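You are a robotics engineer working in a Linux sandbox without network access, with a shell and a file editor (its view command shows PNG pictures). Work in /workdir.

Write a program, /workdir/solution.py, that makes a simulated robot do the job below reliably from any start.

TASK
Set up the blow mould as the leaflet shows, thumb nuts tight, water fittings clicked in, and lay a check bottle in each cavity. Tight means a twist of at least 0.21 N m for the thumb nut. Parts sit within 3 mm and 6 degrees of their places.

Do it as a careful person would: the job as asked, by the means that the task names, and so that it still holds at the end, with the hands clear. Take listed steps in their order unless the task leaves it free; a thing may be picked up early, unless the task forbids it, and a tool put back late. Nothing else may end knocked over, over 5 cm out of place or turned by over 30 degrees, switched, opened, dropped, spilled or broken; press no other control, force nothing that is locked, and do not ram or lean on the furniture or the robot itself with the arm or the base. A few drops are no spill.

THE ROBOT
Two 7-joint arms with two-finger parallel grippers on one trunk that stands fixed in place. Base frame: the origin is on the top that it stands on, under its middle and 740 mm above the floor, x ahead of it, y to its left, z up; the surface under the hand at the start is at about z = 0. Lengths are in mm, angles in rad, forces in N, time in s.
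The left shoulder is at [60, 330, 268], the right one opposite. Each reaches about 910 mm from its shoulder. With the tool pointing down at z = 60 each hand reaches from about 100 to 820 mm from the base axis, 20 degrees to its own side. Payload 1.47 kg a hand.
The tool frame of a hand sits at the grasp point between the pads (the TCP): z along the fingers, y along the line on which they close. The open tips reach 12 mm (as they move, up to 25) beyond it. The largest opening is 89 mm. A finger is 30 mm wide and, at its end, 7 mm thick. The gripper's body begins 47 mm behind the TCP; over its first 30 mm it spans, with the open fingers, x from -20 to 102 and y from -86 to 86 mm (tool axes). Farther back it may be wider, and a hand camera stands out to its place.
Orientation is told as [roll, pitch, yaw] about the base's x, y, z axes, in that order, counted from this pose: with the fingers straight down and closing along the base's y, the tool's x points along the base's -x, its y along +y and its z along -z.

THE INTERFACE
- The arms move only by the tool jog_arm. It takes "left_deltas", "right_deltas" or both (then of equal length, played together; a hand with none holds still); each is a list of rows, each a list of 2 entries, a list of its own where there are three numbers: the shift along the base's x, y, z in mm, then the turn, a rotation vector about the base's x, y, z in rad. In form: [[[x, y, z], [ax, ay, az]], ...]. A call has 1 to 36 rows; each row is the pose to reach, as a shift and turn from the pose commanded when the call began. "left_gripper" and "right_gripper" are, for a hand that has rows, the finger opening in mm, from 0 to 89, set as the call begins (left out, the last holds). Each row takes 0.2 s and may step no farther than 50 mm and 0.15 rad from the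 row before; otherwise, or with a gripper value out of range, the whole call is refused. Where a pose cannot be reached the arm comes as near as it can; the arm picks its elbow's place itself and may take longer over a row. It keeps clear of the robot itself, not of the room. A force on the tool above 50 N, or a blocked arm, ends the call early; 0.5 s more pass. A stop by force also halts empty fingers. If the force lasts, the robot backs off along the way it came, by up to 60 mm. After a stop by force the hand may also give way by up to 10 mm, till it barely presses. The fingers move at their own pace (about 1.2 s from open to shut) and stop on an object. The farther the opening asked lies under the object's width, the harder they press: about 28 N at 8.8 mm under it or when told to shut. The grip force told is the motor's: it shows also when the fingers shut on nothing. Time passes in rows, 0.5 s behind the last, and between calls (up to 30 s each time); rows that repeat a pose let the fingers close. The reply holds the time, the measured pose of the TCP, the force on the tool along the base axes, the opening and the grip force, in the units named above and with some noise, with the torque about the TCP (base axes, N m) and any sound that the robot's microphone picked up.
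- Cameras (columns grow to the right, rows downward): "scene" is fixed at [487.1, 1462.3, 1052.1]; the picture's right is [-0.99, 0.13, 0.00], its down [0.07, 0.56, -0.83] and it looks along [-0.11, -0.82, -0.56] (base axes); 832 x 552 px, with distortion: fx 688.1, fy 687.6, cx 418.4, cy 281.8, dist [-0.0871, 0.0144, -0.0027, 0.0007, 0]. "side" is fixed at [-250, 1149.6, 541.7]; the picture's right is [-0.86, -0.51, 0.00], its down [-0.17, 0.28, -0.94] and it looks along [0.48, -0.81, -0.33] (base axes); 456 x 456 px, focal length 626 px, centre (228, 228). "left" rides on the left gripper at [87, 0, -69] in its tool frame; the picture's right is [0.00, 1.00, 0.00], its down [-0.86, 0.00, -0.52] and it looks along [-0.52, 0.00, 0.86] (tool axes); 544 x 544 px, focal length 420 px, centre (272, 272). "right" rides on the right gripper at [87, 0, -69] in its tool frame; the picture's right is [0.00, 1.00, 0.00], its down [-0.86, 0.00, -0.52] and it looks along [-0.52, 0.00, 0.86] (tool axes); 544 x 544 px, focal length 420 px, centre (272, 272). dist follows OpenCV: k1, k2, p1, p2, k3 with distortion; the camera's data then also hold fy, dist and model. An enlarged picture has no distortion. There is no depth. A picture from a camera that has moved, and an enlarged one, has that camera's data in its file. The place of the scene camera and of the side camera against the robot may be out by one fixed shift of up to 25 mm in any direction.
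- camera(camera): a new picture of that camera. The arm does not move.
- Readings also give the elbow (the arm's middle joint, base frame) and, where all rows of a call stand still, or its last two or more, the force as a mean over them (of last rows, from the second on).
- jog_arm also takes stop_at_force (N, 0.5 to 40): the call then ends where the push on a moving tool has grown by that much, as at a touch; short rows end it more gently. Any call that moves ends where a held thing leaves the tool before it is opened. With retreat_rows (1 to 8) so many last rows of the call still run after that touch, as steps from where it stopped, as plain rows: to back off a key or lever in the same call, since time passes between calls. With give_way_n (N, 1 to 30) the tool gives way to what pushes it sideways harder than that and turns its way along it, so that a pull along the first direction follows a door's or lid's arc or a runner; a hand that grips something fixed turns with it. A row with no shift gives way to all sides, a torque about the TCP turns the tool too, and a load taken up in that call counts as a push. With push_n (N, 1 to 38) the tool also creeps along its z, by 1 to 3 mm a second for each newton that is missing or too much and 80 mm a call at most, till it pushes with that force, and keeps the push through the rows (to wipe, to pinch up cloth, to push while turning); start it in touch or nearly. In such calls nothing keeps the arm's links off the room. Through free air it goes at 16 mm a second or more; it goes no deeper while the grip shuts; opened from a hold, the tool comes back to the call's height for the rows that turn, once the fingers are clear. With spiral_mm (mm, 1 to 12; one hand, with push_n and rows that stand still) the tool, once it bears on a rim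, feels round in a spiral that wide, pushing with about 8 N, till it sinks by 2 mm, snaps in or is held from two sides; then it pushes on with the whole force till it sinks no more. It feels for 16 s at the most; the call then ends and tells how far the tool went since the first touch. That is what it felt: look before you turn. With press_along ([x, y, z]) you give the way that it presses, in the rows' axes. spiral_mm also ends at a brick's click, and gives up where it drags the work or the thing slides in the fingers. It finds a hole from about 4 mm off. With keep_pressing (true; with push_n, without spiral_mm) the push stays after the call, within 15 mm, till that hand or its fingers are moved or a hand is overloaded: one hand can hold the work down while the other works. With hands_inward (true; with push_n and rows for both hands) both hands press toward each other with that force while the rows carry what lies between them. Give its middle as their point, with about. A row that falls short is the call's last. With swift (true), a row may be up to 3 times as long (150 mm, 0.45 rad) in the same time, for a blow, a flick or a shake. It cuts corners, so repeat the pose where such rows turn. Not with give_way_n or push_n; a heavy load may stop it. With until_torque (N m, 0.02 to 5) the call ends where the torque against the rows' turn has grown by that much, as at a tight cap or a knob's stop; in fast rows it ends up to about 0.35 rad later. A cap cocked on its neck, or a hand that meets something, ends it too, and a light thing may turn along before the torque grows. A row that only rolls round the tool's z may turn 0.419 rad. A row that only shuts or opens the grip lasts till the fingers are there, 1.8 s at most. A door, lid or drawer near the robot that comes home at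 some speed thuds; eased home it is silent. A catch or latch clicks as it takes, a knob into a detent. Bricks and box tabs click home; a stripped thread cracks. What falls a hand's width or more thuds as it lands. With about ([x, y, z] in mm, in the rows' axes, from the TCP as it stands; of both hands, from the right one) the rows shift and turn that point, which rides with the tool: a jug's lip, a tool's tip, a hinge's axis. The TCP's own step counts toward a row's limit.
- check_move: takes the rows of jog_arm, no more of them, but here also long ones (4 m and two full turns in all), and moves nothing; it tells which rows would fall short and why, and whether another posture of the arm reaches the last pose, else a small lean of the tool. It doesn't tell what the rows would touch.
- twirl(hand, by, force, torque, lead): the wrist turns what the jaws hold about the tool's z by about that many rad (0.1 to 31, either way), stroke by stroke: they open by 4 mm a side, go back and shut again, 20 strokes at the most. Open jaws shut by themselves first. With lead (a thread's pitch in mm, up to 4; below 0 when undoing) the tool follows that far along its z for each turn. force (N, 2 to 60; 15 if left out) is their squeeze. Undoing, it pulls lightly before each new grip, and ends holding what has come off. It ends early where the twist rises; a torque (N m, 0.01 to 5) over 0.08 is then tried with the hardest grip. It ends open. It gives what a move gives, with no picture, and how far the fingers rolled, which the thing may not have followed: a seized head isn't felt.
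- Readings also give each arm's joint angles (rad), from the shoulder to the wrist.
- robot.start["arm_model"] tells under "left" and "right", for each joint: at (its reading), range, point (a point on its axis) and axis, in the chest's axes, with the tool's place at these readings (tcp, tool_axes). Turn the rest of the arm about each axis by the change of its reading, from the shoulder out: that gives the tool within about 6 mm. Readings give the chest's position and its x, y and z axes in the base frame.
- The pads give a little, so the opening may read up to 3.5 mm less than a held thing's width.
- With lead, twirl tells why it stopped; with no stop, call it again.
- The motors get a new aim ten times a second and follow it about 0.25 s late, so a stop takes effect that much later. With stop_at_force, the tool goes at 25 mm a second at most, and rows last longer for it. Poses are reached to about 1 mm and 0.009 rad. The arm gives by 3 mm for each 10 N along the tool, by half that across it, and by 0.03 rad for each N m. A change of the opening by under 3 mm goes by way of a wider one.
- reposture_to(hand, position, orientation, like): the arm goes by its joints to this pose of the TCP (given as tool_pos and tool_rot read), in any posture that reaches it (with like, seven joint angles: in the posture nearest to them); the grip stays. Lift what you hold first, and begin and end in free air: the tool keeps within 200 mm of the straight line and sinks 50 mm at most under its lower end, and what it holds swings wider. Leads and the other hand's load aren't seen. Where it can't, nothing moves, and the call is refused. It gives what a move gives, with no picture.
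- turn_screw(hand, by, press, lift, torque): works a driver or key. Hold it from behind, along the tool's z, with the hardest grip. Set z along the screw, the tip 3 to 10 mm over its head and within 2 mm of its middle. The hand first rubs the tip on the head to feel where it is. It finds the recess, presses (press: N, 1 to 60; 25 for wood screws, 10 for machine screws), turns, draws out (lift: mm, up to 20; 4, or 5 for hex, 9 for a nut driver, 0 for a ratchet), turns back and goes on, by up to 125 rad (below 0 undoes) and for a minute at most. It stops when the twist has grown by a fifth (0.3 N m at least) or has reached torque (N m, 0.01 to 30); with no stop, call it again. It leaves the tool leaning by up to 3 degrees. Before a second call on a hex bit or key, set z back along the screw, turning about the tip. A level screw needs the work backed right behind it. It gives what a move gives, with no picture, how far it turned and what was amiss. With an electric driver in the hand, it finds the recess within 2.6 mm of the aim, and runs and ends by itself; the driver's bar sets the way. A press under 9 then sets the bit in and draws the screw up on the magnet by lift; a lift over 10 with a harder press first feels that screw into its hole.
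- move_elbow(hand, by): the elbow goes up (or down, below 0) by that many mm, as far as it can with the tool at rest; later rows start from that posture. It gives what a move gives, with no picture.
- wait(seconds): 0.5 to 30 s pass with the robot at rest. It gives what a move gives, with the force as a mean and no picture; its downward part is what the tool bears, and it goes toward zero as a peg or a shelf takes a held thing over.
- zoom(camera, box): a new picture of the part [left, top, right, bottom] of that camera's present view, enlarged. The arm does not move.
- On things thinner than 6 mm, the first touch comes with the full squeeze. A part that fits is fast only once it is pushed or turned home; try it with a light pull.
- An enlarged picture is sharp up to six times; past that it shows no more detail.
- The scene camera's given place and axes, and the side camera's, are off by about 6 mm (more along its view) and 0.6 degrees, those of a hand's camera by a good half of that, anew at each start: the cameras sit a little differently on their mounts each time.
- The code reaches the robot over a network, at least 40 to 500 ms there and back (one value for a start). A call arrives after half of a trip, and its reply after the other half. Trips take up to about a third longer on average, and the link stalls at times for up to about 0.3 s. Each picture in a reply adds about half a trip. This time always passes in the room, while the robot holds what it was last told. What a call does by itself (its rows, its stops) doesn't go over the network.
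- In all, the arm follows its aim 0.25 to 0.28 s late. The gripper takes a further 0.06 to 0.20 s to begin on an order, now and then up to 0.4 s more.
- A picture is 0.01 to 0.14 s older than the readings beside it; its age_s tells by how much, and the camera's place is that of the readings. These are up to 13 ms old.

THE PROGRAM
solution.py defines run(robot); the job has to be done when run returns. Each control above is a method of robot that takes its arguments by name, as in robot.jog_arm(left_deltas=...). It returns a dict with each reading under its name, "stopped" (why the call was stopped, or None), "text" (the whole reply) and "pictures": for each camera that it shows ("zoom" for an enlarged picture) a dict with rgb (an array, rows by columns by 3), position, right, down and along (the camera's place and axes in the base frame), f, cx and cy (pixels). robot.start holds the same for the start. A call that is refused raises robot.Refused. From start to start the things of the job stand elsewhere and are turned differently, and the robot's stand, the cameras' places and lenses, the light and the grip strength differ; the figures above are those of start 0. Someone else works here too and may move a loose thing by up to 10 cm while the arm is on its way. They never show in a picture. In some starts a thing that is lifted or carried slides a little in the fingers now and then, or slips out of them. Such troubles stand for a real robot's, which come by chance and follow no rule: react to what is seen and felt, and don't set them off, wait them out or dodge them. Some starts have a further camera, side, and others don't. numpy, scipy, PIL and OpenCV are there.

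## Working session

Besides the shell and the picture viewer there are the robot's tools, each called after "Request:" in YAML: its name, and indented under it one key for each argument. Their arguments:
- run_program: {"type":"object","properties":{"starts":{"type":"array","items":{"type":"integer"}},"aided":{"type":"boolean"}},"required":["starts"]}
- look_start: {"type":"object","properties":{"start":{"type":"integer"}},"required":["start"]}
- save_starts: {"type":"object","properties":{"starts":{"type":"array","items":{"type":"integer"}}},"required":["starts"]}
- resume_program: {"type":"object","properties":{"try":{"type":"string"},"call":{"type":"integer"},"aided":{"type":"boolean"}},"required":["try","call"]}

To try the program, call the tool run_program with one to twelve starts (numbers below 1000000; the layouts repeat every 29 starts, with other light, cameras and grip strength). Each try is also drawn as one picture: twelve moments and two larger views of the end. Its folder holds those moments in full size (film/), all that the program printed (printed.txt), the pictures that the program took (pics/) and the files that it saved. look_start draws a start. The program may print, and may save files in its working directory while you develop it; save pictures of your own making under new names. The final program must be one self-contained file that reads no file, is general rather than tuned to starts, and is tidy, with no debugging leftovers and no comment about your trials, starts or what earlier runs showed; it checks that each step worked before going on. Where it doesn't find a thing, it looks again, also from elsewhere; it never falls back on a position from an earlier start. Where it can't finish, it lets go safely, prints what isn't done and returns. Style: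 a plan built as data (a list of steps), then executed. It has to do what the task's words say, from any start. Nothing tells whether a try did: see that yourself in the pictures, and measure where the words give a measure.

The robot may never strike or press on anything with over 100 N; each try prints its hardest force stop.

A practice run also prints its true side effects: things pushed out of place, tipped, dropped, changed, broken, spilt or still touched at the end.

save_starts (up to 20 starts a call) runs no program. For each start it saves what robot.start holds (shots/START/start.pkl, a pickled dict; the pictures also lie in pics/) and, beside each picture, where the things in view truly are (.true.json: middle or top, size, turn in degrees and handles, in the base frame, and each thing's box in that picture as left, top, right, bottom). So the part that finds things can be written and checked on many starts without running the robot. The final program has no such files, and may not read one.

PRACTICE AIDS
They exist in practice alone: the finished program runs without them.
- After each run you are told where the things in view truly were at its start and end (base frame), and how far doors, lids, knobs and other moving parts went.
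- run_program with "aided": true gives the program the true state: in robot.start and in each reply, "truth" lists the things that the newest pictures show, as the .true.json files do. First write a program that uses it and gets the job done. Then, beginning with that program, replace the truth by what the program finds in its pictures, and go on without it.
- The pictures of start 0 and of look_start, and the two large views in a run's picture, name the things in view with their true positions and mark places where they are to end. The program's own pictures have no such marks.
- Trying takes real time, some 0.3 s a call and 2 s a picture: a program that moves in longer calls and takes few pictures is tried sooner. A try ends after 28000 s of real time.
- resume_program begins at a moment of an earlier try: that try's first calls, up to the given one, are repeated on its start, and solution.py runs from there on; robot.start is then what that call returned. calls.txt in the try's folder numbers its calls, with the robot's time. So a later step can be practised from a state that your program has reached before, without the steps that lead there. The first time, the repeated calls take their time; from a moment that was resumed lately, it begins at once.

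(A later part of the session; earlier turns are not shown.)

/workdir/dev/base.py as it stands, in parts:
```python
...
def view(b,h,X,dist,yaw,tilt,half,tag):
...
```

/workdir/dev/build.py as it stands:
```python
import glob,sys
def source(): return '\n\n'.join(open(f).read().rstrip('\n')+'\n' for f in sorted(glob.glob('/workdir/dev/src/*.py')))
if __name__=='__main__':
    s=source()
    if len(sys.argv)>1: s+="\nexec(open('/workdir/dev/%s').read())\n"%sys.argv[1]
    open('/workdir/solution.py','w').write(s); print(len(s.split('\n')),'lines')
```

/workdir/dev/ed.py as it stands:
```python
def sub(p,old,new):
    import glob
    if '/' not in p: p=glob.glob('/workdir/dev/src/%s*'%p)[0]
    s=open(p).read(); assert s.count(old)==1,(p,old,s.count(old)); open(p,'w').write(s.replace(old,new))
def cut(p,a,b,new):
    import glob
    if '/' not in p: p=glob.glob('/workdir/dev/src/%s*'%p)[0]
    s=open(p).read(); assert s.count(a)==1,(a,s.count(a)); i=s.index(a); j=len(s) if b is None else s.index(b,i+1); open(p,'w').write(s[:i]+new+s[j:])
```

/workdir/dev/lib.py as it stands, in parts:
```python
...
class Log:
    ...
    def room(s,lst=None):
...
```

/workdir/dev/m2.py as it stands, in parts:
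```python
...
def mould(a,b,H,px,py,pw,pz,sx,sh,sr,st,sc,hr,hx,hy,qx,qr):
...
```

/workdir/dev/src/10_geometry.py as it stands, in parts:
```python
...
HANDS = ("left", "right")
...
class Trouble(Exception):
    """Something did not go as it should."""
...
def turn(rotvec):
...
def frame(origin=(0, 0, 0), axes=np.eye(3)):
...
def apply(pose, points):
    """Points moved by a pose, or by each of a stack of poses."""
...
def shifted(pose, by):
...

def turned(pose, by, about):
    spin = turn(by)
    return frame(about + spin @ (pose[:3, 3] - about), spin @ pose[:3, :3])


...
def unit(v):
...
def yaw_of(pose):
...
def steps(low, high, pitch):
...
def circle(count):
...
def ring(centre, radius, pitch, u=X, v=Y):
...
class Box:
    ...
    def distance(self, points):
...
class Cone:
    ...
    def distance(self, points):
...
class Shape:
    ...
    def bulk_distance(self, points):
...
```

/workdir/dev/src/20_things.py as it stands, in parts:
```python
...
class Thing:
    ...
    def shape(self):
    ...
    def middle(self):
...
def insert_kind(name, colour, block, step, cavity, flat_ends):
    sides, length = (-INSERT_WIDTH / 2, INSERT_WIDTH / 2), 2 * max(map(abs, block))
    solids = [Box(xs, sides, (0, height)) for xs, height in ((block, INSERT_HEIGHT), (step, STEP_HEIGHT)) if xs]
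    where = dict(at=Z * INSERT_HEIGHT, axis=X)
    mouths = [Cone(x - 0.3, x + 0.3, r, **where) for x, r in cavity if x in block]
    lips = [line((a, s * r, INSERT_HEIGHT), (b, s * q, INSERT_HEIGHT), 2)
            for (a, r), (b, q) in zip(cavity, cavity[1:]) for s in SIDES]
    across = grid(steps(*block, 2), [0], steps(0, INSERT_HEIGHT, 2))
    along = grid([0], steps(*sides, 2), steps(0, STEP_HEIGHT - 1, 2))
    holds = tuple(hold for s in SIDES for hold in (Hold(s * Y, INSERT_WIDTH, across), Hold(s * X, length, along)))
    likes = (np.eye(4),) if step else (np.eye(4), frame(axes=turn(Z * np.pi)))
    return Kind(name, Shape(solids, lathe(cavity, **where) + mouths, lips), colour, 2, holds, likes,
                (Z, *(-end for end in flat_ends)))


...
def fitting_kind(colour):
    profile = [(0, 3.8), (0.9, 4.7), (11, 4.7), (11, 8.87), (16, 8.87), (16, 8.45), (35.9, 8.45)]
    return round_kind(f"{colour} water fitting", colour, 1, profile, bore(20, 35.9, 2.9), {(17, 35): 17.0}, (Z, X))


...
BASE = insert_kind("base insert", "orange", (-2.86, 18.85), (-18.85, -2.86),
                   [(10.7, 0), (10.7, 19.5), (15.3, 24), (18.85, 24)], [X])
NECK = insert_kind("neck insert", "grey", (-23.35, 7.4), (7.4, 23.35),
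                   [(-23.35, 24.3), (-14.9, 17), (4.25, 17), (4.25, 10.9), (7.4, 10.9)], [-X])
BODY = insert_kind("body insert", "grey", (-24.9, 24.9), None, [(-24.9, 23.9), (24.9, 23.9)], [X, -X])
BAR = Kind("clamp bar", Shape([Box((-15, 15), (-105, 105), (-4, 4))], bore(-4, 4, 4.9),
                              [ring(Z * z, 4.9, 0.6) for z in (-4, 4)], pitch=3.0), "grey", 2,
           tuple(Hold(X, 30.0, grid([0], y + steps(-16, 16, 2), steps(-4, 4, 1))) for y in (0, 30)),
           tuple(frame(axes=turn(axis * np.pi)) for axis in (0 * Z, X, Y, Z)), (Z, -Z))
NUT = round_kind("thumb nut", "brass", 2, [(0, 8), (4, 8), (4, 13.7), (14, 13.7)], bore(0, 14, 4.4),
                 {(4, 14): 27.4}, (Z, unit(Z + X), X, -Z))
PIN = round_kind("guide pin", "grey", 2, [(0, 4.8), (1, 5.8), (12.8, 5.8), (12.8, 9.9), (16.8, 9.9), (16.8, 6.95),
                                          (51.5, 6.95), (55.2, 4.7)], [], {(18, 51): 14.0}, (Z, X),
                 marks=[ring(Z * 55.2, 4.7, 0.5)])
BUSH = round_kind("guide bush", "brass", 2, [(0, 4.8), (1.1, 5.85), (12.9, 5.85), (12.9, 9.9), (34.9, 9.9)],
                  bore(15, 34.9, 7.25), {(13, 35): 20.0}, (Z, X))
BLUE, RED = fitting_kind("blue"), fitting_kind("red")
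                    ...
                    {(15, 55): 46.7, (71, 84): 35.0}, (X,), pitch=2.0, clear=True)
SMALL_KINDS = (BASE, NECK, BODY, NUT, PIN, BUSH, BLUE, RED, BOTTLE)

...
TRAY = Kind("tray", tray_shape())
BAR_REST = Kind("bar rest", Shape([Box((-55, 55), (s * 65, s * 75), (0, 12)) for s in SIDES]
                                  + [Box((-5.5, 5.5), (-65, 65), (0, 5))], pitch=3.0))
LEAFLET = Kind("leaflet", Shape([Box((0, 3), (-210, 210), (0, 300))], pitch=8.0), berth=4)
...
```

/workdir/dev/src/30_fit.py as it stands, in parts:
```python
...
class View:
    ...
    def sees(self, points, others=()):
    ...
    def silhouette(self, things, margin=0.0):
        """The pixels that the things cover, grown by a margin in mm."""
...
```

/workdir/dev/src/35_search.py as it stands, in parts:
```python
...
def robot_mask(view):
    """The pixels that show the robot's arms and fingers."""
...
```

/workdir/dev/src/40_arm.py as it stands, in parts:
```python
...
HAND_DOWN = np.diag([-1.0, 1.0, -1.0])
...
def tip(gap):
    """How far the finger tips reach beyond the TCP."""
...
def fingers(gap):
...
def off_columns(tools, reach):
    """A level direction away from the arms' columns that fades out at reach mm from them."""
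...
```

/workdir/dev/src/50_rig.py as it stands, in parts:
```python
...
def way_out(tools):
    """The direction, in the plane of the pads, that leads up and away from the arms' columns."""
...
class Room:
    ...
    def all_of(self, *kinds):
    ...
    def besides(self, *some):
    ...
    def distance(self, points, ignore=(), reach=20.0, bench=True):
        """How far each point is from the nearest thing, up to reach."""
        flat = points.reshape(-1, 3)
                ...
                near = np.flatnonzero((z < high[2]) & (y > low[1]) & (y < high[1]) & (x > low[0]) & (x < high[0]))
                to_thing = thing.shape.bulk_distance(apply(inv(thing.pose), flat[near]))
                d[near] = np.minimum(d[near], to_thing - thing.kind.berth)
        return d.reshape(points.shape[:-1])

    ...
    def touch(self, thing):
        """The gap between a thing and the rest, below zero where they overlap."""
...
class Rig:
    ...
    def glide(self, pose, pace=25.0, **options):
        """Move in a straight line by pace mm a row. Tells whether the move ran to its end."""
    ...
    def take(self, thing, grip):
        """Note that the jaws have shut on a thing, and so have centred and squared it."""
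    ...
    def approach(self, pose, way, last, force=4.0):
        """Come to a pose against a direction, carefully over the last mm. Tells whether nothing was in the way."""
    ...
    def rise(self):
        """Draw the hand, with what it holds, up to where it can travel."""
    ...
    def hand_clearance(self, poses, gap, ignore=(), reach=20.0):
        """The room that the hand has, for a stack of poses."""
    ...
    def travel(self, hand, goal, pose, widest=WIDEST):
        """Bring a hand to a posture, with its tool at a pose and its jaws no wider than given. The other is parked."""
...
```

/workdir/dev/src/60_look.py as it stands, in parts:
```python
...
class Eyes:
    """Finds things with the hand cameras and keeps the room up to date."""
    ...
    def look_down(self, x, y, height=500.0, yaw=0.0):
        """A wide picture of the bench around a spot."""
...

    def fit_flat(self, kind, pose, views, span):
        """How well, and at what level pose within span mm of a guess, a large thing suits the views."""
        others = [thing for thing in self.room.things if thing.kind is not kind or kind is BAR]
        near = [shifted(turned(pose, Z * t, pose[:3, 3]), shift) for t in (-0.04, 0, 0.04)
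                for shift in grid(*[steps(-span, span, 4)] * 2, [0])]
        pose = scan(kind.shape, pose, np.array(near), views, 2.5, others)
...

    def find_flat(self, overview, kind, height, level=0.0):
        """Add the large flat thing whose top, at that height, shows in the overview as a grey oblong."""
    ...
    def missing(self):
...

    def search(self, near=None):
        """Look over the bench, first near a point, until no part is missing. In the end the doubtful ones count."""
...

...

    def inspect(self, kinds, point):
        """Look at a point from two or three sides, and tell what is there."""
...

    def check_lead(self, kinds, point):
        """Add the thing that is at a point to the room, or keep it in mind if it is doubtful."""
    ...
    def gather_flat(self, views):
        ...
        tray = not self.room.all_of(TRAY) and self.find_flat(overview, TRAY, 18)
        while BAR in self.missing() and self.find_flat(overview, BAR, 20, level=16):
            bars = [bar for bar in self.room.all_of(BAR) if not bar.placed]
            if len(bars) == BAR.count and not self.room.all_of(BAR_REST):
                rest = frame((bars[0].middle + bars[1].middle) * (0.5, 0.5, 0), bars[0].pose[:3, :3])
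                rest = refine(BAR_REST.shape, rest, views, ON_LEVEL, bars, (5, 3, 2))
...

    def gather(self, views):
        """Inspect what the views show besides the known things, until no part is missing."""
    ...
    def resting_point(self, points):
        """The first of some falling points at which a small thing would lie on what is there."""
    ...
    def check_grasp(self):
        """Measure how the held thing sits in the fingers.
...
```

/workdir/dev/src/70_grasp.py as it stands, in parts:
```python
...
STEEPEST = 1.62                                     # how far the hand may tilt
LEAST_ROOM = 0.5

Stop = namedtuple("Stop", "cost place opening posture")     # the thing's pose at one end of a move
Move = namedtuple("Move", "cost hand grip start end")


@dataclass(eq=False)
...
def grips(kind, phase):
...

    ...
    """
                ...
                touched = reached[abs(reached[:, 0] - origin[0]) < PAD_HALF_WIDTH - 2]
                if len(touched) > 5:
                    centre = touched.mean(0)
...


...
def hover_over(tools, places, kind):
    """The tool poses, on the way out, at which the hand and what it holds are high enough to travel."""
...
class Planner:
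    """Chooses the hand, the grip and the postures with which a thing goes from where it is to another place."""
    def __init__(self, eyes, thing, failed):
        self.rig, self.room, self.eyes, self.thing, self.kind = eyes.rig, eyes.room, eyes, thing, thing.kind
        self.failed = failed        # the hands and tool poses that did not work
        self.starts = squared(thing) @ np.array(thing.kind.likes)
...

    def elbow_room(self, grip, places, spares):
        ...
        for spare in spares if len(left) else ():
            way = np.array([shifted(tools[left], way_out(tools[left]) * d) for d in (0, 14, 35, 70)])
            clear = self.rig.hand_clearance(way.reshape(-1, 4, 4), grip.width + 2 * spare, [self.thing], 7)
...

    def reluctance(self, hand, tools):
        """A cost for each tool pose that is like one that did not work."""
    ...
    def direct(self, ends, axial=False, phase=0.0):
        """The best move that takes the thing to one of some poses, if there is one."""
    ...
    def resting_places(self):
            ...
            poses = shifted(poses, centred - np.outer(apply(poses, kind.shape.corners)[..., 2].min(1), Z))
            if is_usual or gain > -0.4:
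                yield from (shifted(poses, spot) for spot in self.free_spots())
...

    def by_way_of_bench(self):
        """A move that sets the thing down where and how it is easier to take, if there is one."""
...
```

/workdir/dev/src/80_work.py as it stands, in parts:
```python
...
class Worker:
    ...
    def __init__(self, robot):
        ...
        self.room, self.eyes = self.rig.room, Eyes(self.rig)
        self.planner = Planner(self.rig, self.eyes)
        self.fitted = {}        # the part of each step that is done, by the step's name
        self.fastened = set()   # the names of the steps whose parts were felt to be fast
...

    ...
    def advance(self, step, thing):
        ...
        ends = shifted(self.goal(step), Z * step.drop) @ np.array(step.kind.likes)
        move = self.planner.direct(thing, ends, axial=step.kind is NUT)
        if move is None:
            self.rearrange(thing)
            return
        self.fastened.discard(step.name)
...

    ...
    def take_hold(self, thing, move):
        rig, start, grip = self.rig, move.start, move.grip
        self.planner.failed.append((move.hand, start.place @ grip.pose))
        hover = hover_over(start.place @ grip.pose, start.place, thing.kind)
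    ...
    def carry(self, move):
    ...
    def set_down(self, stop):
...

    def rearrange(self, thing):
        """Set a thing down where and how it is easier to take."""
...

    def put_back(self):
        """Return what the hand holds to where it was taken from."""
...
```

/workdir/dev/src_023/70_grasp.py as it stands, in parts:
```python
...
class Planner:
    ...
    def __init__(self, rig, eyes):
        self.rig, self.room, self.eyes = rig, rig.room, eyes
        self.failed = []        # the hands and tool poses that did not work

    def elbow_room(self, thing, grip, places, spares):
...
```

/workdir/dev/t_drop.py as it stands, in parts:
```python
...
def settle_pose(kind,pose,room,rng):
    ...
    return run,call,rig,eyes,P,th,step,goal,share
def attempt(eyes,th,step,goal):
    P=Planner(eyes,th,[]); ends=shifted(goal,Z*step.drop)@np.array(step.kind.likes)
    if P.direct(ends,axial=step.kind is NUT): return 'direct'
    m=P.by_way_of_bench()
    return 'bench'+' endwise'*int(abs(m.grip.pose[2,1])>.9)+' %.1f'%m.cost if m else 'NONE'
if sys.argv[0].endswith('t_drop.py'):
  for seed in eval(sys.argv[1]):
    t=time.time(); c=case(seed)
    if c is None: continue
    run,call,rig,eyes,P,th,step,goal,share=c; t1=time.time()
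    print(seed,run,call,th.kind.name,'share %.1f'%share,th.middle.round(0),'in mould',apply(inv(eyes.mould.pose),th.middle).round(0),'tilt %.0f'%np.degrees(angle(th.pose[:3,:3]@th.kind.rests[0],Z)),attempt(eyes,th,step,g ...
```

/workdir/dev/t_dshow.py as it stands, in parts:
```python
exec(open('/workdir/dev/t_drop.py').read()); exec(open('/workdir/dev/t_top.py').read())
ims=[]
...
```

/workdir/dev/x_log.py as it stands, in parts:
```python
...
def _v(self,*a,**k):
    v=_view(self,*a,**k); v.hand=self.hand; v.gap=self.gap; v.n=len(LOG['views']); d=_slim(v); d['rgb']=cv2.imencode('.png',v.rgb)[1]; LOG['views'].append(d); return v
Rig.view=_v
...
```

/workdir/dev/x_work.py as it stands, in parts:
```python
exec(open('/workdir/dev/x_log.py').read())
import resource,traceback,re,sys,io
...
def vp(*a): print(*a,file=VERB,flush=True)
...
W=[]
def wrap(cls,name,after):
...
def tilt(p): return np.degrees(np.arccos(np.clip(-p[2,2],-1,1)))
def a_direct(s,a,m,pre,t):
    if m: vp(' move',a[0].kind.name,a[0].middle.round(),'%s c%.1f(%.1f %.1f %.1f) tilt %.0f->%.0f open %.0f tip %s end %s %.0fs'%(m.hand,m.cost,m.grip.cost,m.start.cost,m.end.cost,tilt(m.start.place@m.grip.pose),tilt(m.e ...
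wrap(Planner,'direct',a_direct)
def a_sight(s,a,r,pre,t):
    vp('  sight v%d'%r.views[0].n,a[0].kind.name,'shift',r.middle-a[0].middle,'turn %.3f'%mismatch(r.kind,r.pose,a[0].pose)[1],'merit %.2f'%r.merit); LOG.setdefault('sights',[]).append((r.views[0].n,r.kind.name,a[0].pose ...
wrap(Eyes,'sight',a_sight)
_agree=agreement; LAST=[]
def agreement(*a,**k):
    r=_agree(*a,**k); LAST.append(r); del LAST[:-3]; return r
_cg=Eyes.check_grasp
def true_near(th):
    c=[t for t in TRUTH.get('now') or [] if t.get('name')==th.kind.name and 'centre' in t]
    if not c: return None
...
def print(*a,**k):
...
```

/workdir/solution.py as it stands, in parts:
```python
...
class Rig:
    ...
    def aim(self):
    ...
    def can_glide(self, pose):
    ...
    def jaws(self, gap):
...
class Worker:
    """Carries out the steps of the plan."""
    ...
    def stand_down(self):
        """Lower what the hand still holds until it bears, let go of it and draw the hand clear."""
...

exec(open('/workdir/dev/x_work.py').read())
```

View /workdir/v/a.png

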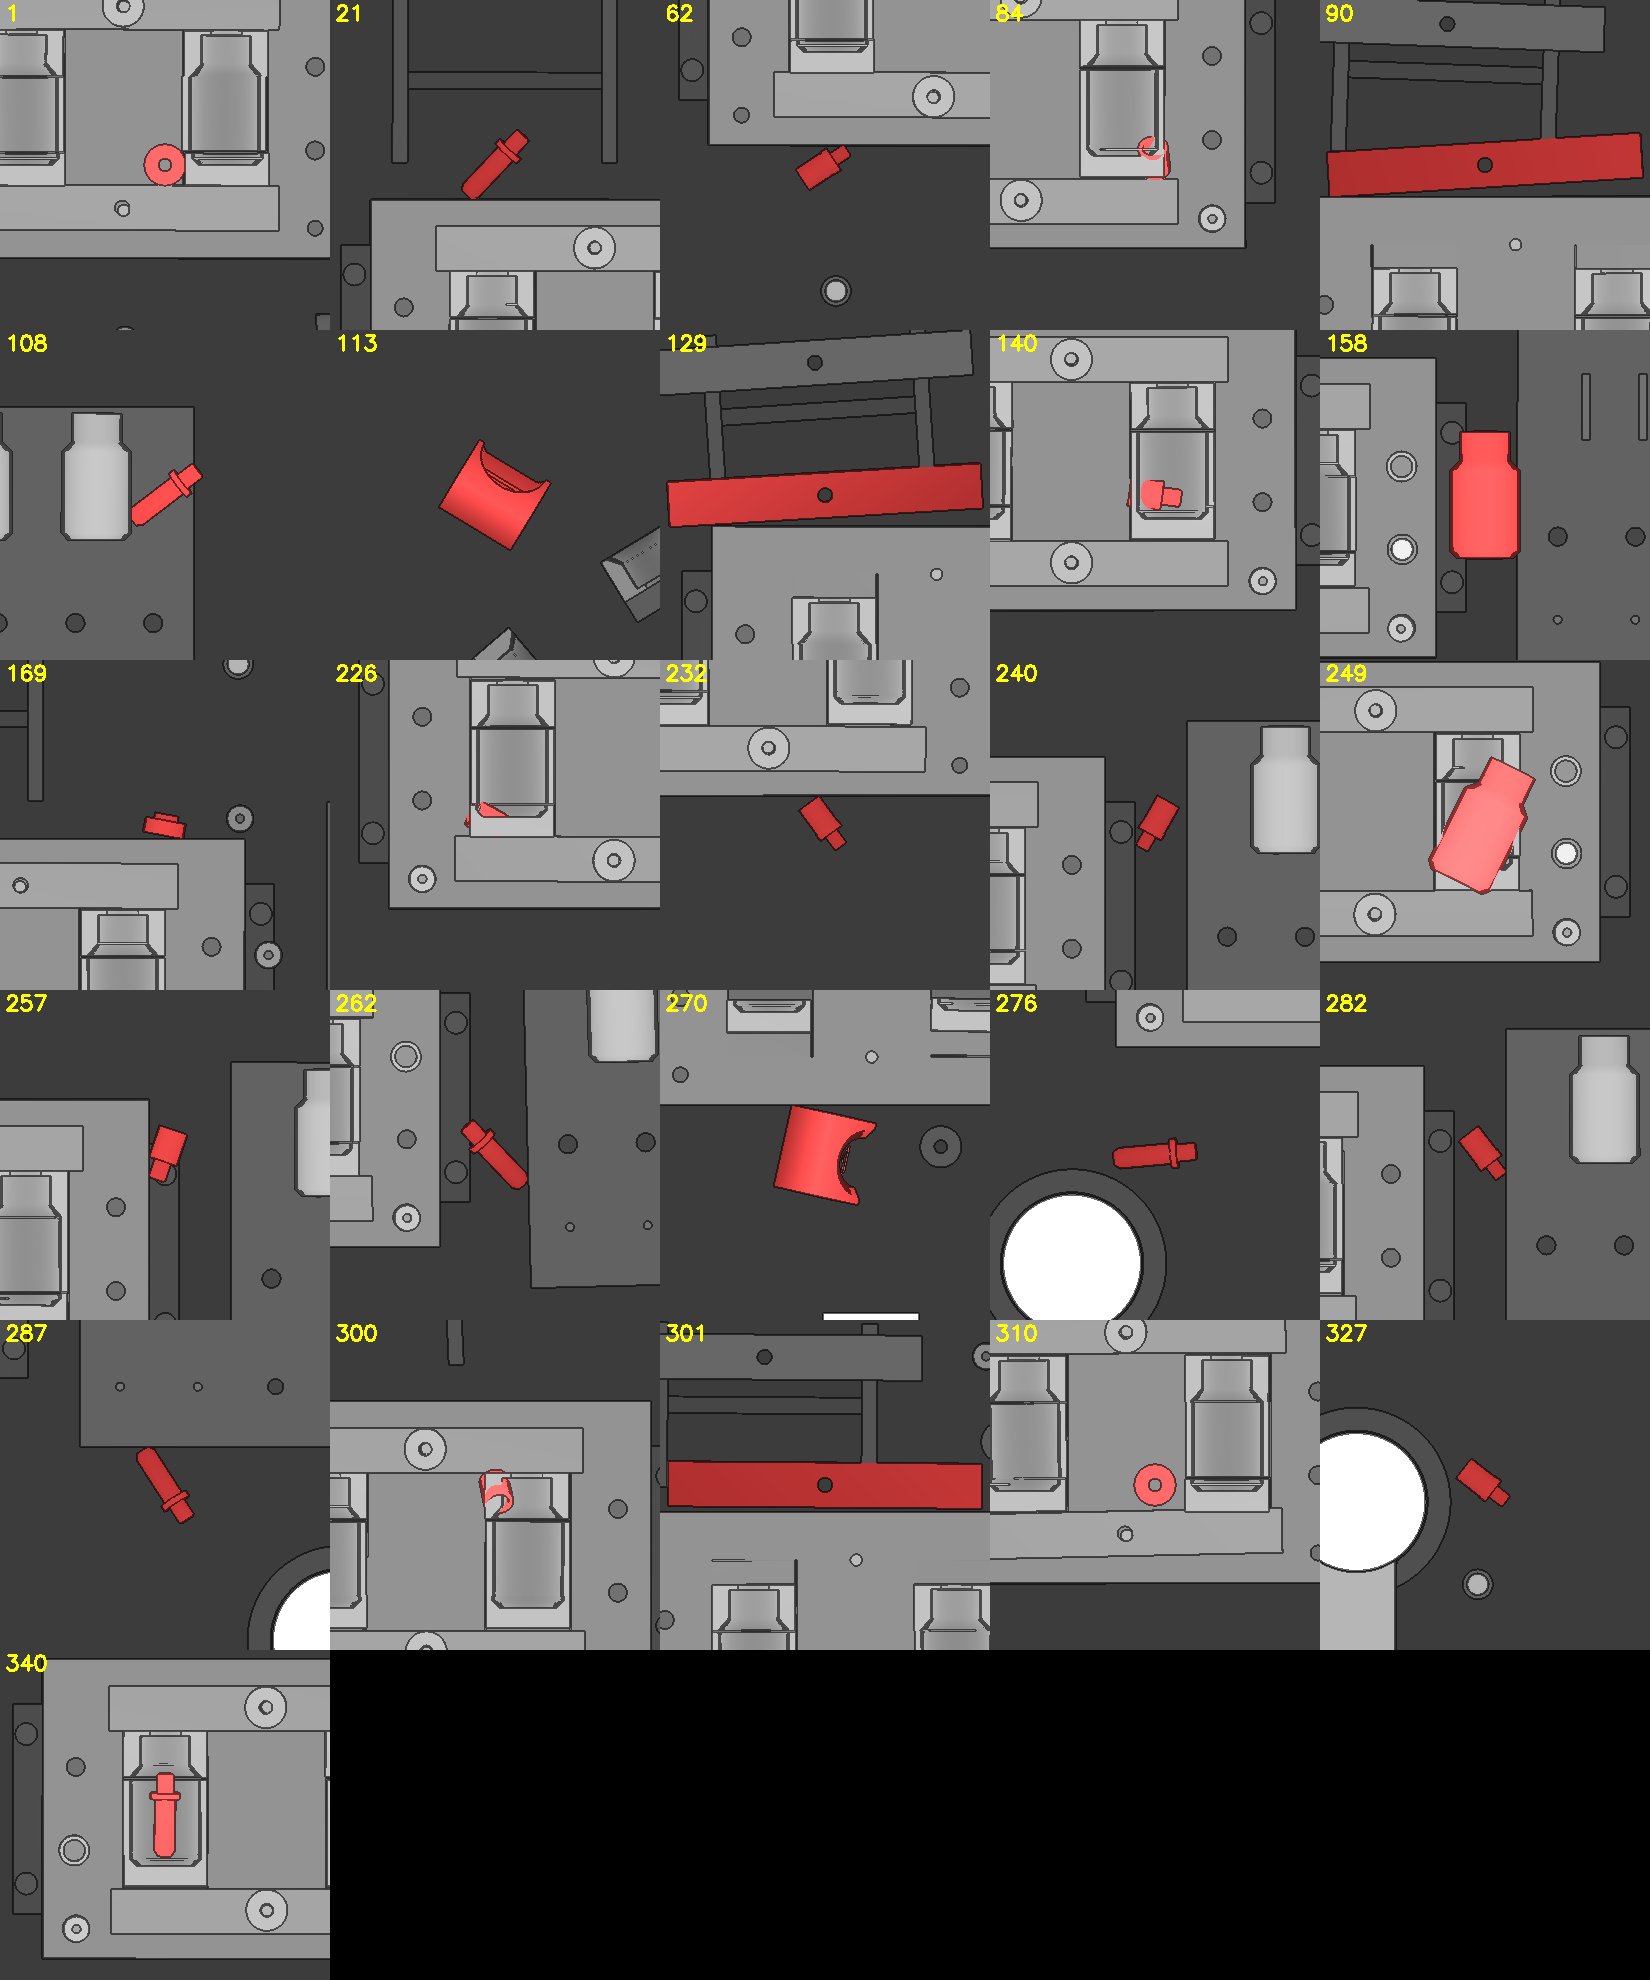

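```bash
cd /workdir; pkill -f t_drop.py; cat v/drop[12].txt | wc -l;  grep -h NONE v/drop[12].txt | cut -d' ' -f1 | tr '\n' ',' > v/none.txt; cat v/none.txt; cp v/drop1.txt v/drop1_a.txt; cp v/drop2.txt v/drop2_a.txt; cat > /tmp/e2.py <<'E'
exec(open('/workdir/dev/ed.py').read())
# --- holds and rests
sub('20',"{(17, 35): 17.0}, (Z, X))","{(17, 35): 17.0, (1, 10): 9.4},\n                      (Z, X))")
sub('20',"(51.5, 6.95), (55.2, 4.7)], [], {(18, 51): 14.0}, (Z, X),","(51.5, 6.95), (55.2, 4.7)], [], {(18, 51): 14.0, (1, 12): 11.6}, (Z, X),")
sub('20',"{(13, 35): 20.0}, (Z, X))","{(13, 35): 20.0, (1, 12): 11.7}, (Z, X))")
sub('20',"(Z, *(-end for end in flat_ends)))","(Z, *(-end for end in flat_ends), -Z))")
sub('70',"if len(touched) > 5:","if len(touched) > 3:")
sub('70',"if is_usual or gain > -0.4:","if is_usual or gain > -1:")
# --- cavities
sub('50',"""                to_thing = thing.shape.bulk_distance(apply(inv(thing.pose), flat[near]))
""","""                has_cavity = thing.placed and thing.kind in (BASE, NECK, BODY)
                measure = thing.shape.distance if has_cavity and cavities else thing.shape.bulk_distance
                to_thing = measure(apply(inv(thing.pose), flat[near]))
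""") if 0 else None
# --- shove
sub('70','''Move = namedtuple("Move", "cost hand grip start end")
''','''Move = namedtuple("Move", "cost hand grip start end")
Shove = namedtuple("Shove", "cost hand posture start end")  # with the tool's poses
''')
open('/workdir/dev/src/70_grasp.py','a').write('''
    def slides(self):
        """For each level direction: how far the thing can slide, in steps, and how crowded it is at each."""
        thing, lengths = self.thing, np.arange(0, 170, 10.0)
        skin = apply(thing.pose, thing.shape.skin)
        body = skin[skin[:, 2] > skin[:, 2].min() + 3]
        around = np.vstack([ring(thing.middle, thing.shape.radius + r, 12)[:, :3] for r in (0, 15, 30)])
        for way in turn(np.outer(circle(24) - np.pi / 24 + yaw_of(self.eyes.mould.pose), Z)) @ X:
            shifts = lengths[:, None, None] * way
            gaps = self.room.distance(body + shifts, [thing], 3).min(1)
            free = np.logical_and.accumulate(gaps > min(gaps[0], 0) - 2.5)
            ends = shifted(np.tile(frame(thing.middle), (len(lengths), 1, 1)), shifts[:, 0])
            crowding = 8 * (self.room.distance(around + shifts, [thing], 3) < 0).mean(1)
            crowding += 3 * norm(off_columns(ends, 200), axis=1) + 0.02 * np.maximum(0, abs(ends[:, 0, 3] - 330) - 190)
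            if free[2]:
                yield way, lengths[free], crowding[free]

    def strokes(self, way):
        """Poses from which the shut fingers, moving in a direction, meet the thing well. With a cost for each."""
        thing, points = self.thing, fingers(0).shape.skin[::2]
        aside, backs = np.cross(Z, way), np.arange(thing.shape.radius + 24, -1, -2.0)
        low, high = np.percentile(apply(thing.pose, thing.shape.skin)[:, 2], (0, 100))
        for yaw, lean, offset, height in itertools.product(
                circle(4) - np.pi / 4, (0, 0.5), (0, 7, -7, 14, -14), np.interp((0.3, 0.7), (0, 1), (low, high))):
            axes = turn(-aside * lean) @ turn(Z * (yaw + np.arctan2(way[1], way[0]))) @ HAND_DOWN
            tool = frame(thing.middle + offset * aside - tip(0) * axes[:, 2], axes)
            tool = shifted(tool, Z * (height - apply(tool, points)[:, 2].min()))
            tools = shifted(np.tile(tool, (len(backs), 1, 1)), -np.outer(backs, way))
            gaps = thing.shape.bulk_distance(apply(inv(thing.pose) @ tools, points)).min(1)
            if gaps[0] > 2.5 and gaps.min() < -3:
                yield 0.05 * abs(offset) + lean + (height - low) / (high - low), tools[np.argmax(gaps < 2.5) - 1]

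    def shove(self):
        """A level push with shut jaws toward where the thing has more room, if there is one."""
        shoves = []
        for way, lengths, crowding in sorted(self.slides(), key=lambda slide: slide[2][2:].min()):
            for cost, start in self.strokes(way) if len(shoves) < 40 else ():
                way_in = [shifted(start, way_out(start) * d) for d in (0, 14, 35, 70)]
                if self.rig.hand_clearance(np.array(way_in), 0, [self.thing], 3).min() < 1:
                    continue
                tools = shifted(np.tile(start, (len(lengths), 1, 1)), np.outer(lengths, way))
                clear = np.logical_and.accumulate(self.rig.hand_clearance(tools, 0, [self.thing], 3) > 1)
                costs = np.where(clear & (lengths > 15), cost + crowding + 0.004 * lengths, np.inf)
                if np.isfinite(costs.min()):
                    shoves.append((costs.min(), start, tools[costs.argmin()]))
        if not shoves:
            return None
        costs, starts, ends = map(np.array, zip(*shoves))
        options = []
        for hand in HANDS:
            postures, strain = self.rig.postures(hand, hover_over(starts, self.thing.pose, self.kind), starts, ends)
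            total = costs + strain + self.reluctance(hand, starts)
            i = total.argmin()
            options += [Shove(total[i], hand, postures[i], starts[i], ends[i])] if np.isfinite(total[i]) else []
        return min(options, default=None, key=lambda option: option.cost)
''')
E
python3 /tmp/e2.py; python3 - <<'E'
exec(open('/workdir/dev/ed.py').read())
sub('/workdir/dev/t_drop.py',"    m=P.by_way_of_bench()\n","""    m=P.by_way_of_bench()
    if not m:
        t=time.time(); s=P.shove()
        if s:
            d=(s.end-s.start)[:3,3]; p0=th.pose; th.pose=shifted(p0,d-3*unit(d)); th.pose=settle_pose(th.kind,th.pose,eyes.room,None) if depth<2 else th.pose
            return 'shove c%.1f %s %.0fs > '%(s.cost,d.round(),time.time()-t)+(attempt(eyes,th,step,goal,depth+1) if depth<2 else 'NONE')
""")
sub('/workdir/dev/t_drop.py',"def attempt(eyes,th,step,goal):","def attempt(eyes,th,step,goal,depth=0):")
E
export OMP_NUM_THREADS=1; (timeout 560 python3 dev/t_drop.py "[1,21,62,90,108,113,129,158,169,232,240]" > v/drop1.txt 2>&1 &) ; timeout 560 python3 dev/t_drop.py "[257,262,270,276,282,287,301,310,327,340]" > v/drop2.txt 2>&1; sleep 20; cat v/drop[12].txt
```

```text
390
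1,21,62,84,90,108,113,129,140,158,169,181,198,226,232,240,249,257,262,270,276,282,287,300,301,310,327,340,360,363,369,390,1 029_start9 358 thumb nut share 1.0 [266. -77.  47.] in mould [-38. -28.  47.] tilt 0 bench 6.2 0+7s
21 029_start25 548 guide pin share 0.7 [427.  17.   9.] in mould [123.  67.   9.] tilt 95 bench 3.0 0+7s
62 029_start9 398 blue water fitting share 0.8 [190.  23.   9.] in mould [-113.   72.    9.] tilt 91 shove c1.6 [  0. 130.   0.] 5s > direct 0+38s
90 034_start16 304 clamp bar share 0.5 [427. 171.   7.] in mould [121.  20.   7.] tilt 2 shove c3.4 [ -0. 160.   0.] 7s > direct 0+23s
108 029_start0 656 guide pin share 0.1 [ 371. -345.   27.] in mould [  66. -396.   27.] tilt 95 bench 3.3 0+10s
113 029_start25 163 base insert share 0.0 [452. 311.  13.] in mould [148. 361.  13.] tilt 125 bench 2.1 0+4s
129 034_start1 296 clamp bar share 0.0 [426. 125.  12.] in mould [121.  75.  12.] tilt 6 shove c2.9 [ 0. 20.  0.] 6s > shove c2.3 [  0. 150.   0.] 7s > direct 0+43s
158 029_start7 806 check bottle share 0.6 [ 315. -333.   26.] in mould [   8. -183.   26.] tilt 62 shove c2.9 [-20.   0.   0.] 4s > shove c3.2 [-19.  -5.   0.] 3s > direct 0+109s
169 034_start22 314 thumb nut share 0.5 [414. -47.  14.] in mould [109. -97.  14.] tilt 90 shove c3.4 [  8. -29.   0.] 5s > shove c4.2 [-5. 19.  0.] 6s > bench 3.7 0+48s
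257 034_start19 503 guide bush share 0.6 [ 368. -311.   18.] in mould [  63. -161.   18.] tilt 91 shove c1.5 [90.  0.  0.] 4s > direct 0+50s
262 034_start18 593 guide pin share 0.9 [267.  63.  10.] in mould [ -38. -187.   10.] tilt 98 bench 8.5 0+32s
270 034_start15 224 neck insert share 0.5 [171.  31.  17.] in mould [-134.   31.   17.] tilt 125 bench 5.9 0+4s
276 034_start16 577 guide pin share 0.0 [133. 274.   9.] in mould [-172.  124.    9.] tilt 95 bench 8.1 0+11s
282 034_start19 443 red water fitting share 0.0 [ 346. -341.    9.] in mould [  41. -191.    9.] tilt 91 shove c1.8 [140.   0.   0.] 3s > bench 2.3 0+48s
287 034_start22 608 guide pin share 0.0 [ 164. -212.    9.] in mould [-141. -262.    9.] tilt 95 bench 3.2 0+8s
301 029_start13 281 clamp bar share 0.0 [423. 170.   8.] in mould [118.  21.   8.] tilt 2 shove c4.3 [ 0. 70.  0.] 7s > shove c3.6 [ -0. -20.   0.] 7s > shove c3.2 [  0. 160.   0.] 1s > NONE 0+53s
310 029_start12 380 thumb nut share 1.0 [ 270. -170.   47.] in mould [-34. -19.  47.] tilt 0 direct 0+0s
327 029_start7 527 red water fitting share 0.0 [  71. -416.    9.] in mould [-235. -266.    9.] tilt 91 bench 9.0 0+5s
340 029_start0 635 guide pin share 0.8 [301. 119.  47.] in mould [-4. 68. 47.] tilt 95 NONE 0+69s
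```

```bash
cd /workdir; cat > /tmp/e3.py <<'E'
exec(open('/workdir/dev/ed.py').read())
sub('50',"""                to_thing = thing.shape.bulk_distance(apply(inv(thing.pose), flat[near]))
                d[near] = np.minimum(d[near], to_thing - thing.kind.berth)
""","""                is_cavity = thing.placed and thing.kind in INSERTS
                measure = thing.shape.distance if is_cavity else thing.shape.bulk_distance
                d[near] = np.minimum(d[near], measure(apply(inv(thing.pose), flat[near])) - thing.kind.berth)
""")
sub('20',"SMALL_KINDS = (BASE, NECK, BODY, NUT,","INSERTS = (BASE, NECK, BODY)\nSMALL_KINDS = (*INSERTS, NUT,")
cut('70','    def slides(self):',None,'''    def slides(self):
        """Level directions, each with the lengths that the thing can slide and how crowded it is after each."""
        thing, lengths = self.thing, np.arange(0, 170, 10.0)
        skin = apply(thing.pose, thing.shape.skin)
        body = skin[skin[:, 2] > skin[:, 2].min() + 3]
        around = np.vstack([ring(thing.middle, thing.shape.radius + r, 12)[:, :3] for r in (0, 15, 30)])
        for way in turn(np.outer(np.arange(24) * np.pi / 12, Z)) @ self.eyes.mould.pose[:3, 0]:
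            shifts, ends = lengths[:, None, None] * way, trail(frame(thing.middle), way, lengths)
            gaps = self.room.distance(body + shifts, [thing], 3).min(1)
            free = np.logical_and.accumulate(gaps > min(gaps[0], 0) - 2.5)
            crowding = 8 * (self.room.distance(around + shifts, [thing], 3) < 0).mean(1)
            crowding += 3 * norm(off_columns(ends, 200), axis=1) + 0.02 * np.maximum(0, abs(ends[:, 0, 3] - 330) - 190)
            if free[2]:
                yield way, lengths[free], crowding[free]

    def strokes(self, way):
        """Poses from which the shut fingers, moving in a direction, meet the thing well, each with a cost."""
        thing, points = self.thing, fingers(0).shape.skin[::2]
        aside, low, high = np.cross(Z, way), *np.percentile(apply(thing.pose, thing.shape.skin)[:, 2], (0, 100))
        for yaw, lean, offset, level in itertools.product(np.arange(4) * np.pi / 2, (0, 0.5), (0, 7, -7, 14, -14),
                                                          (0.25, 0.7)):
            axes = turn(-aside * lean) @ turn(Z * (yaw + np.arctan2(way[1], way[0]))) @ HAND_DOWN
            tool = frame(thing.middle + offset * aside - tip(0) * axes[:, 2], axes)
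            tool = shifted(tool, Z * (low + level * (high - low) - apply(tool, points)[:, 2].min()))
            tools = trail(tool, way, np.arange(-thing.shape.radius - 24, 0, 2))
            gaps = thing.shape.bulk_distance(apply(inv(thing.pose) @ tools, points)).min(1)
            if gaps[0] > 2.5 and gaps.min() < -3:
                yield 0.05 * abs(offset) + lean + level, tools[np.argmax(gaps < 2.5) - 1]

    def shove(self):
        """A level push with shut jaws toward where the thing has more room, if there is one."""
        def is_clear(tools):
            return self.rig.hand_clearance(tools, 0, [self.thing], 3) > 1

        shoves = []
        for way, lengths, crowding in sorted(self.slides(), key=lambda slide: slide[2].min())[:12]:
            for cost, start in self.strokes(way):
                if is_clear(trail(start, way_out(start), (0, 14, 35, 70))).all():
                    tools = trail(start, way, lengths)
                    usable = np.logical_and.accumulate(is_clear(tools)) & (lengths > 15)
                    costs = np.where(usable, cost + crowding + 0.002 * lengths + 20 / (lengths + 1), np.inf)
                    shoves.append((costs.min(), start, tools[costs.argmin()]))
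        options = []
        for hand in HANDS if shoves else ():
            costs, starts, ends = map(np.array, zip(*shoves))
            postures, strain = self.rig.postures(hand, hover_over(starts, self.thing.pose, self.kind), starts, ends)
            total = costs + strain + self.reluctance(hand, starts)
            i = total.argmin()
            options += [Shove(total[i], hand, postures[i], starts[i], ends[i])] if np.isfinite(total[i]) else []
        return min(options, default=None, key=lambda option: option.cost)
''')
sub('10','''def turned(pose, by, about):''','''def trail(pose, way, lengths):
    """A stack of copies of a pose, shifted along a direction by each of the lengths."""
    return shifted(np.tile(pose, (len(lengths), 1, 1)), np.outer(lengths, way))


def turned(pose, by, about):''')
# --- eyes
sub('60','''    def fit_flat(self, kind, pose, views, span):
        """How well, and at what level pose within span mm of a guess, a large thing suits the views."""
        others = [thing for thing in self.room.things if thing.kind is not kind or kind is BAR]
        near = [shifted(turned(pose, Z * t, pose[:3, 3]), shift) for t in (-0.04, 0, 0.04)
''','''    def fit_flat(self, kind, pose, views, span, yaw=0.04):
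        """How well, and at what level pose within span mm and a yaw of a guess, a large thing suits the views."""
        others = [thing for thing in self.room.things if thing.kind is not kind or kind is BAR]
        near = [shifted(turned(pose, Z * t, pose[:3, 3]), shift) for t in steps(-yaw, yaw, 0.04)
''')
cut('60','    def search(self, near=None):','    def inspect(','''    def look_over(self, spots):
        """Take wide pictures from some spots, and bring the room up to date by them."""
        views = []
        for spot in spots:
            with contextlib.suppress(Trouble):
                views.append(self.look_down(*spot))
        if views:
            self.follow_moved(views)
            self.gather(views)

    def look_around(self, point):
        self.look_over([(np.clip(point[0], 200, 500), point[1] + y, 450, 0) for y in (-70, 70)])

    def search(self, near=None):
        """Look over the bench, first near a point, until no part is missing. In the end the doubtful ones count."""
        if near is not None and self.missing():
            self.look_around(near)
        ys = self.mould.pose[1, 3] + np.array([500, 250, 0, -250, -500])
        for spots in ([(310, y, 500, 0) for y in ys],
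                      [(x, y, 400, yaw) for x, yaw in ((170, 1.5), (470, -1.5)) for y in ys]):
            if self.missing():
                self.look_over(spots)
        for thing in sorted(self.doubts, key=lambda doubt: -doubt.merit):
            if thing.kind in self.missing() and self.room.touch(thing) > -3:
                self.room.things.append(thing)
        self.doubts = []

    def follow_moved(self, views):
        """Follow the stands if they have been pushed, and forget loose things that are no longer in their places."""
        for thing in self.room.all_of(LEAFLET, BAR_REST):
            before = agreement(thing.shape, thing.pose, views, self.room.besides(thing), 2.5)
            score, pose = self.fit_flat(thing.kind, thing.pose, views, 48, 0.12) if before < 0.6 else (0, None)
            if score > max(0.55, before + 0.15):
                thing.pose = pose
        for thing in self.room.all_of(*SMALL_KINDS, BAR, TRAY):
            others, marks = self.room.besides(thing), apply(thing.pose, thing.shape.skin[::5])
            clear = [view for view in views if view.sees(marks, others).mean() > 0.6
                     and not robot_mask(view)[view.silhouette([thing])].any()]
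            if clear and not thing.placed and agreement(thing.shape, thing.pose, clear, others, 1.2) < 0.25:
                self.room.things.remove(thing)

    def find_again(self, thing):
        """Look for a thing where it last was, and then farther off."""
        self.room.things = self.room.besides(thing)
        last = thing.middle
        if self.room.touch(thing) > 5:
            last = self.resting_point(last + np.outer(np.arange(0, last[2], 2), -Z))
        found = thing.kind in self.missing() and self.check_lead([thing.kind], last)
        if found:
            found.rechecked = norm(found.middle - thing.middle) < 3
        self.search(last)

''')
sub('60','''        while BAR in self.missing() and self.find_flat(overview, BAR, 20, level=16):
            bars = [bar for bar in self.room.all_of(BAR) if not bar.placed]
            if len(bars) == BAR.count and not self.room.all_of(BAR_REST):
''','''        while BAR in self.missing() and not self.room.all_of(BAR_REST) and self.find_flat(overview, BAR, 20, level=16):
            bars = self.room.all_of(BAR)
            if len(bars) == BAR.count:
''')
# --- worker
sub('80',"        self.planner = Planner(self.rig, self.eyes)\n","        self.failed = []        # the hands and tool poses that did not work\n")
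sub('80','''        move = self.planner.direct(thing, ends, axial=step.kind is NUT)
        if move is None:
            self.rearrange(thing)
''','''        planner = Planner(self.eyes, thing, self.failed)
        move = planner.direct(ends, axial=step.kind is NUT)
        if move is None:
            self.rearrange(thing, planner)
''')
s=open('/workdir/dev/src/80_work.py').read().replace('self.planner.failed','self.failed'); open('/workdir/dev/src/80_work.py','w').write(s)
cut('80','    def rearrange(self','    def put_back','''    def rearrange(self, thing, planner):
        """Set a thing down where and how it is easier to take. If it is hemmed in, look again, and then shove it."""
        move = planner.by_way_of_bench()
        if move:
            self.take_hold(thing, move)
            self.carry(move)
            self.eyes.check_grasp()
            self.set_down(move.end)
        elif thing.rechecked:
            self.shove(thing, planner.shove())
        else:
            self.eyes.look_around(thing.middle)
        self.eyes.find_again(thing)

    def shove(self, thing, plan):
        if plan is None:
            raise Trouble(f"no hand gets at the {thing.kind.name}")
        rig = self.rig
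        self.failed.append((plan.hand, plan.start))
        rig.travel(plan.hand, plan.posture, hover_over(plan.start, thing.pose, thing.kind), widest=0)
        if rig.approach(plan.start, way_out(plan.start), 16):
            rig.glide(plan.end, 4, stop_at_force=9)
            pushed = (rig.tool() - plan.start)[:3, 3] * (1, 1, 0)
            thing.pose = shifted(thing.pose, pushed)
            rig.glide(shifted(rig.aim, -4 * unit(pushed)))
        rig.rise()

''')
sub('70',"            way = np.array([shifted(tools[left], way_out(tools[left]) * d) for d in (0, 14, 35, 70)])","            way = np.array([shifted(tools[left], way_out(tools[left]) * d) for d in WAY_IN])")
sub('70',"trail(start, way_out(start), (0, 14, 35, 70))","trail(start, way_out(start), WAY_IN)")
sub('70',"LEAST_ROOM = 0.5\n","WAY_IN = (0, 14, 35, 70)                            # where on its way in the hand's room is checked\nLEAST_ROOM = 0.5\n")
# --- dev hooks
p='/workdir/dev/x_work.py'
sub(p,"if m: vp(' move',a[0].kind.name,a[0].middle.round(),","if m: vp(' move',s.kind.name,s.thing.middle.round(),'w%.0f'%m.grip.width,")
sub(p,"wrap(Planner,'direct',a_direct)\n","""wrap(Planner,'direct',a_direct)
wrap(Planner,'shove',lambda s,a,m,pre,t: print(' SHOVE',s.kind.name,s.thing.middle.round(),m and (m.hand,'c%.1f'%m.cost,m.start[:3,3].round(),(m.end-m.start)[:3,3].round(),'tilt %.0f'%tilt(m.start)),'%.0fs'%t))
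_fm=Eyes.follow_moved
def fm(s,views):
    before={t:t.pose for t in s.room.things}; _fm(s,views)
    for t,p in before.items():
        if t not in s.room.things: vp('  FORGOT',t.kind.name,t.middle.round(),'views',[v.n for v in views])
        elif t.pose is not p: vp('  FOLLOWED',t.kind.name,(t.pose-p)[:3,3].round(),'%.2f'%yaw_of(t.pose@inv(p)),'views',[v.n for v in views])
Eyes.follow_moved=fm
""")
sub('/workdir/dev/x_log.py',"cv2.imencode('.png',v.rgb)[1]","cv2.imencode('.jpg',v.rgb,[cv2.IMWRITE_JPEG_QUALITY,96,cv2.IMWRITE_JPEG_SAMPLING_FACTOR,cv2.IMWRITE_JPEG_SAMPLING_FACTOR_444])[1]")
E
python3 /tmp/e3.py; grep -n "forget_moved\|self.planner" dev/src/*; export OMP_NUM_THREADS=1; (timeout 560 python3 dev/t_drop.py "[62,129,158,169,232,240,181,198]" > v/drop1.txt 2>&1 &) ; timeout 560 python3 dev/t_drop.py "[282,301,340,360,363,369,390]" > v/drop2.txt 2>&1; sleep 30; cat v/drop[12].txt
```

```text
62 029_start9 398 blue water fitting share 0.8 [190.  23.   9.] in mould [-113.   72.    9.] tilt 91 shove c1.5 [  0. 130.   0.] 6s > direct 0+56s
129 034_start1 296 clamp bar share 0.0 [426. 125.  12.] in mould [121.  75.  12.] tilt 6 shove c3.4 [ 0. 30.  0.] 8s > shove c4.5 [-16.  58.   0.] 8s > direct 0+55s
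158 029_start7 806 check bottle share 0.6 [ 315. -333.   26.] in mould [   8. -183.   26.] tilt 62 shove c3.4 [-60.   0.   0.] 8s > shove c3.2 [160.  -0.   0.] 10s > direct 0+142s
169 034_start22 314 thumb nut share 0.5 [414. -47.  14.] in mould [109. -97.  14.] tilt 90 shove c4.0 [  8. -29.   0.] 7s > shove c4.9 [-8. 29.  0.] 6s > shove c4.0 [  8. -29.   0.] 5s > NONE 0+102s
232 034_start16 455 blue water fitting share 0.6 [186. 113.   9.] in mould [-120.  -38.    9.] tilt 91 bench 4.4 0+13s
282 034_start19 443 red water fitting share 0.0 [ 346. -341.    9.] in mould [  41. -191.    9.] tilt 91 shove c1.6 [140.   0.   0.] 3s > bench 2.3 0+52s
301 029_start13 281 clamp bar share 0.0 [423. 170.   8.] in mould [118.  21.   8.] tilt 2 shove c4.4 [ 0. 70.  0.] 6s > shove c4.6 [-5. 19.  0.] 5s > shove c4.4 [ 10. -39.   0.] 4s > NONE 0+64s
340 029_start0 635 guide pin share 0.8 [301. 119.  47.] in mould [-4. 68. 47.] tilt 95 NONE 0+80s
360 034_start22 633 check bottle share 1.0 [295. 113.  55.] in mould [-11.  63.  55.] tilt 10 direct 0+23s
363 029_start11 801 check bottle share 1.0 [ 297. -227.   56.] in mould [ -8. -78.  56.] tilt 10 direct 0+23s
369 034_start19 525 guide pin share 0.0 [ 104. -256.    9.] in mould [-201. -105.    9.] tilt 95 bench 5.3 0+9s
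390 034_start16 489 red water fitting share 1.0 [258. 105.  41.] in mould [-48. -46.  41.] tilt 81 NONE 0+103s
```

```bash
cd /workdir; cat > dev/x_drop.py <<'E'
# practice only: let parts fall on purpose, to exercise the recovery code
exec(open('/workdir/dev/x_work.py').read())
DROPPED=set(); CUR=[None]; RNG=[None]
_carry=Worker.carry
def carry(s,move):
    rig=s.rig; _carry(s,move); step=CUR[0]
    if RNG[0] is None: RNG[0]=np.random.default_rng(int(abs(W[1]['left_tool_pos'][0])*100))
    rng=RNG[0]
    if step.name in DROPPED: return
    DROPPED.add(step.name)
    if rng.random()>(.35 if step.kind in INSERTS else .7): return
    M=s.eyes.mould.pose; th=rig.held; u=rng.random(); r=min(th.shape.radius,25)
    if u<.3: spot=th.middle+rng.normal(size=3)*18
    elif u<.65: spot=apply(M,(rng.choice([-1,1])*(100+r*rng.uniform(.3,1.3)),rng.uniform(-140,140),0))
    else: spot=apply(M,(rng.uniform(-90,90),rng.choice([-1,1])*(150+r*rng.uniform(.6,1.8)),0))
    rig.glide(shifted(rig.aim,12*Z),stop_at_force=8)
    to=turned(shifted(rig.aim,(spot-th.middle)*(1,1,0)),rng.normal(size=3)*(.1,.1,.4),rig.aim[:3,3])
    if rig.hand_clearance(to[None],rig.gap+14,[th])[0]<8 or not rig.can_glide(to): return _carry(s,move)
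    rig.glide(to,stop_at_force=8)
    rig.held=None; rig.jaws(rig.gap+14)
    print('DROP',th.kind.name,th.middle.round(),'in mould',apply(inv(M),th.middle).round())
    raise Trouble('dropped')
Worker.carry=carry
_co2=Worker.carry_out
def co2(s,step):
    CUR[0]=step
    try: _co2(s,step)
    except Trouble as e:
        print('FAILED',step.name,e); s.stand_down()
        for t in s.room.all_of(step.kind): t.rechecked=False
Worker.carry_out=co2
ATTEMPTS=10
_rv=Worker.review
Worker.review=lambda s,step: step.name in s.fitted and _rv(s,step)
E
python3 dev/build.py x_drop.py; python3 -c "
exec(open('/workdir/solution.py').read()); print('ok')"; rm -f verbose.txt; cp -r dev/src dev/src_035
```

```text
2287 lines
#0 ok
```

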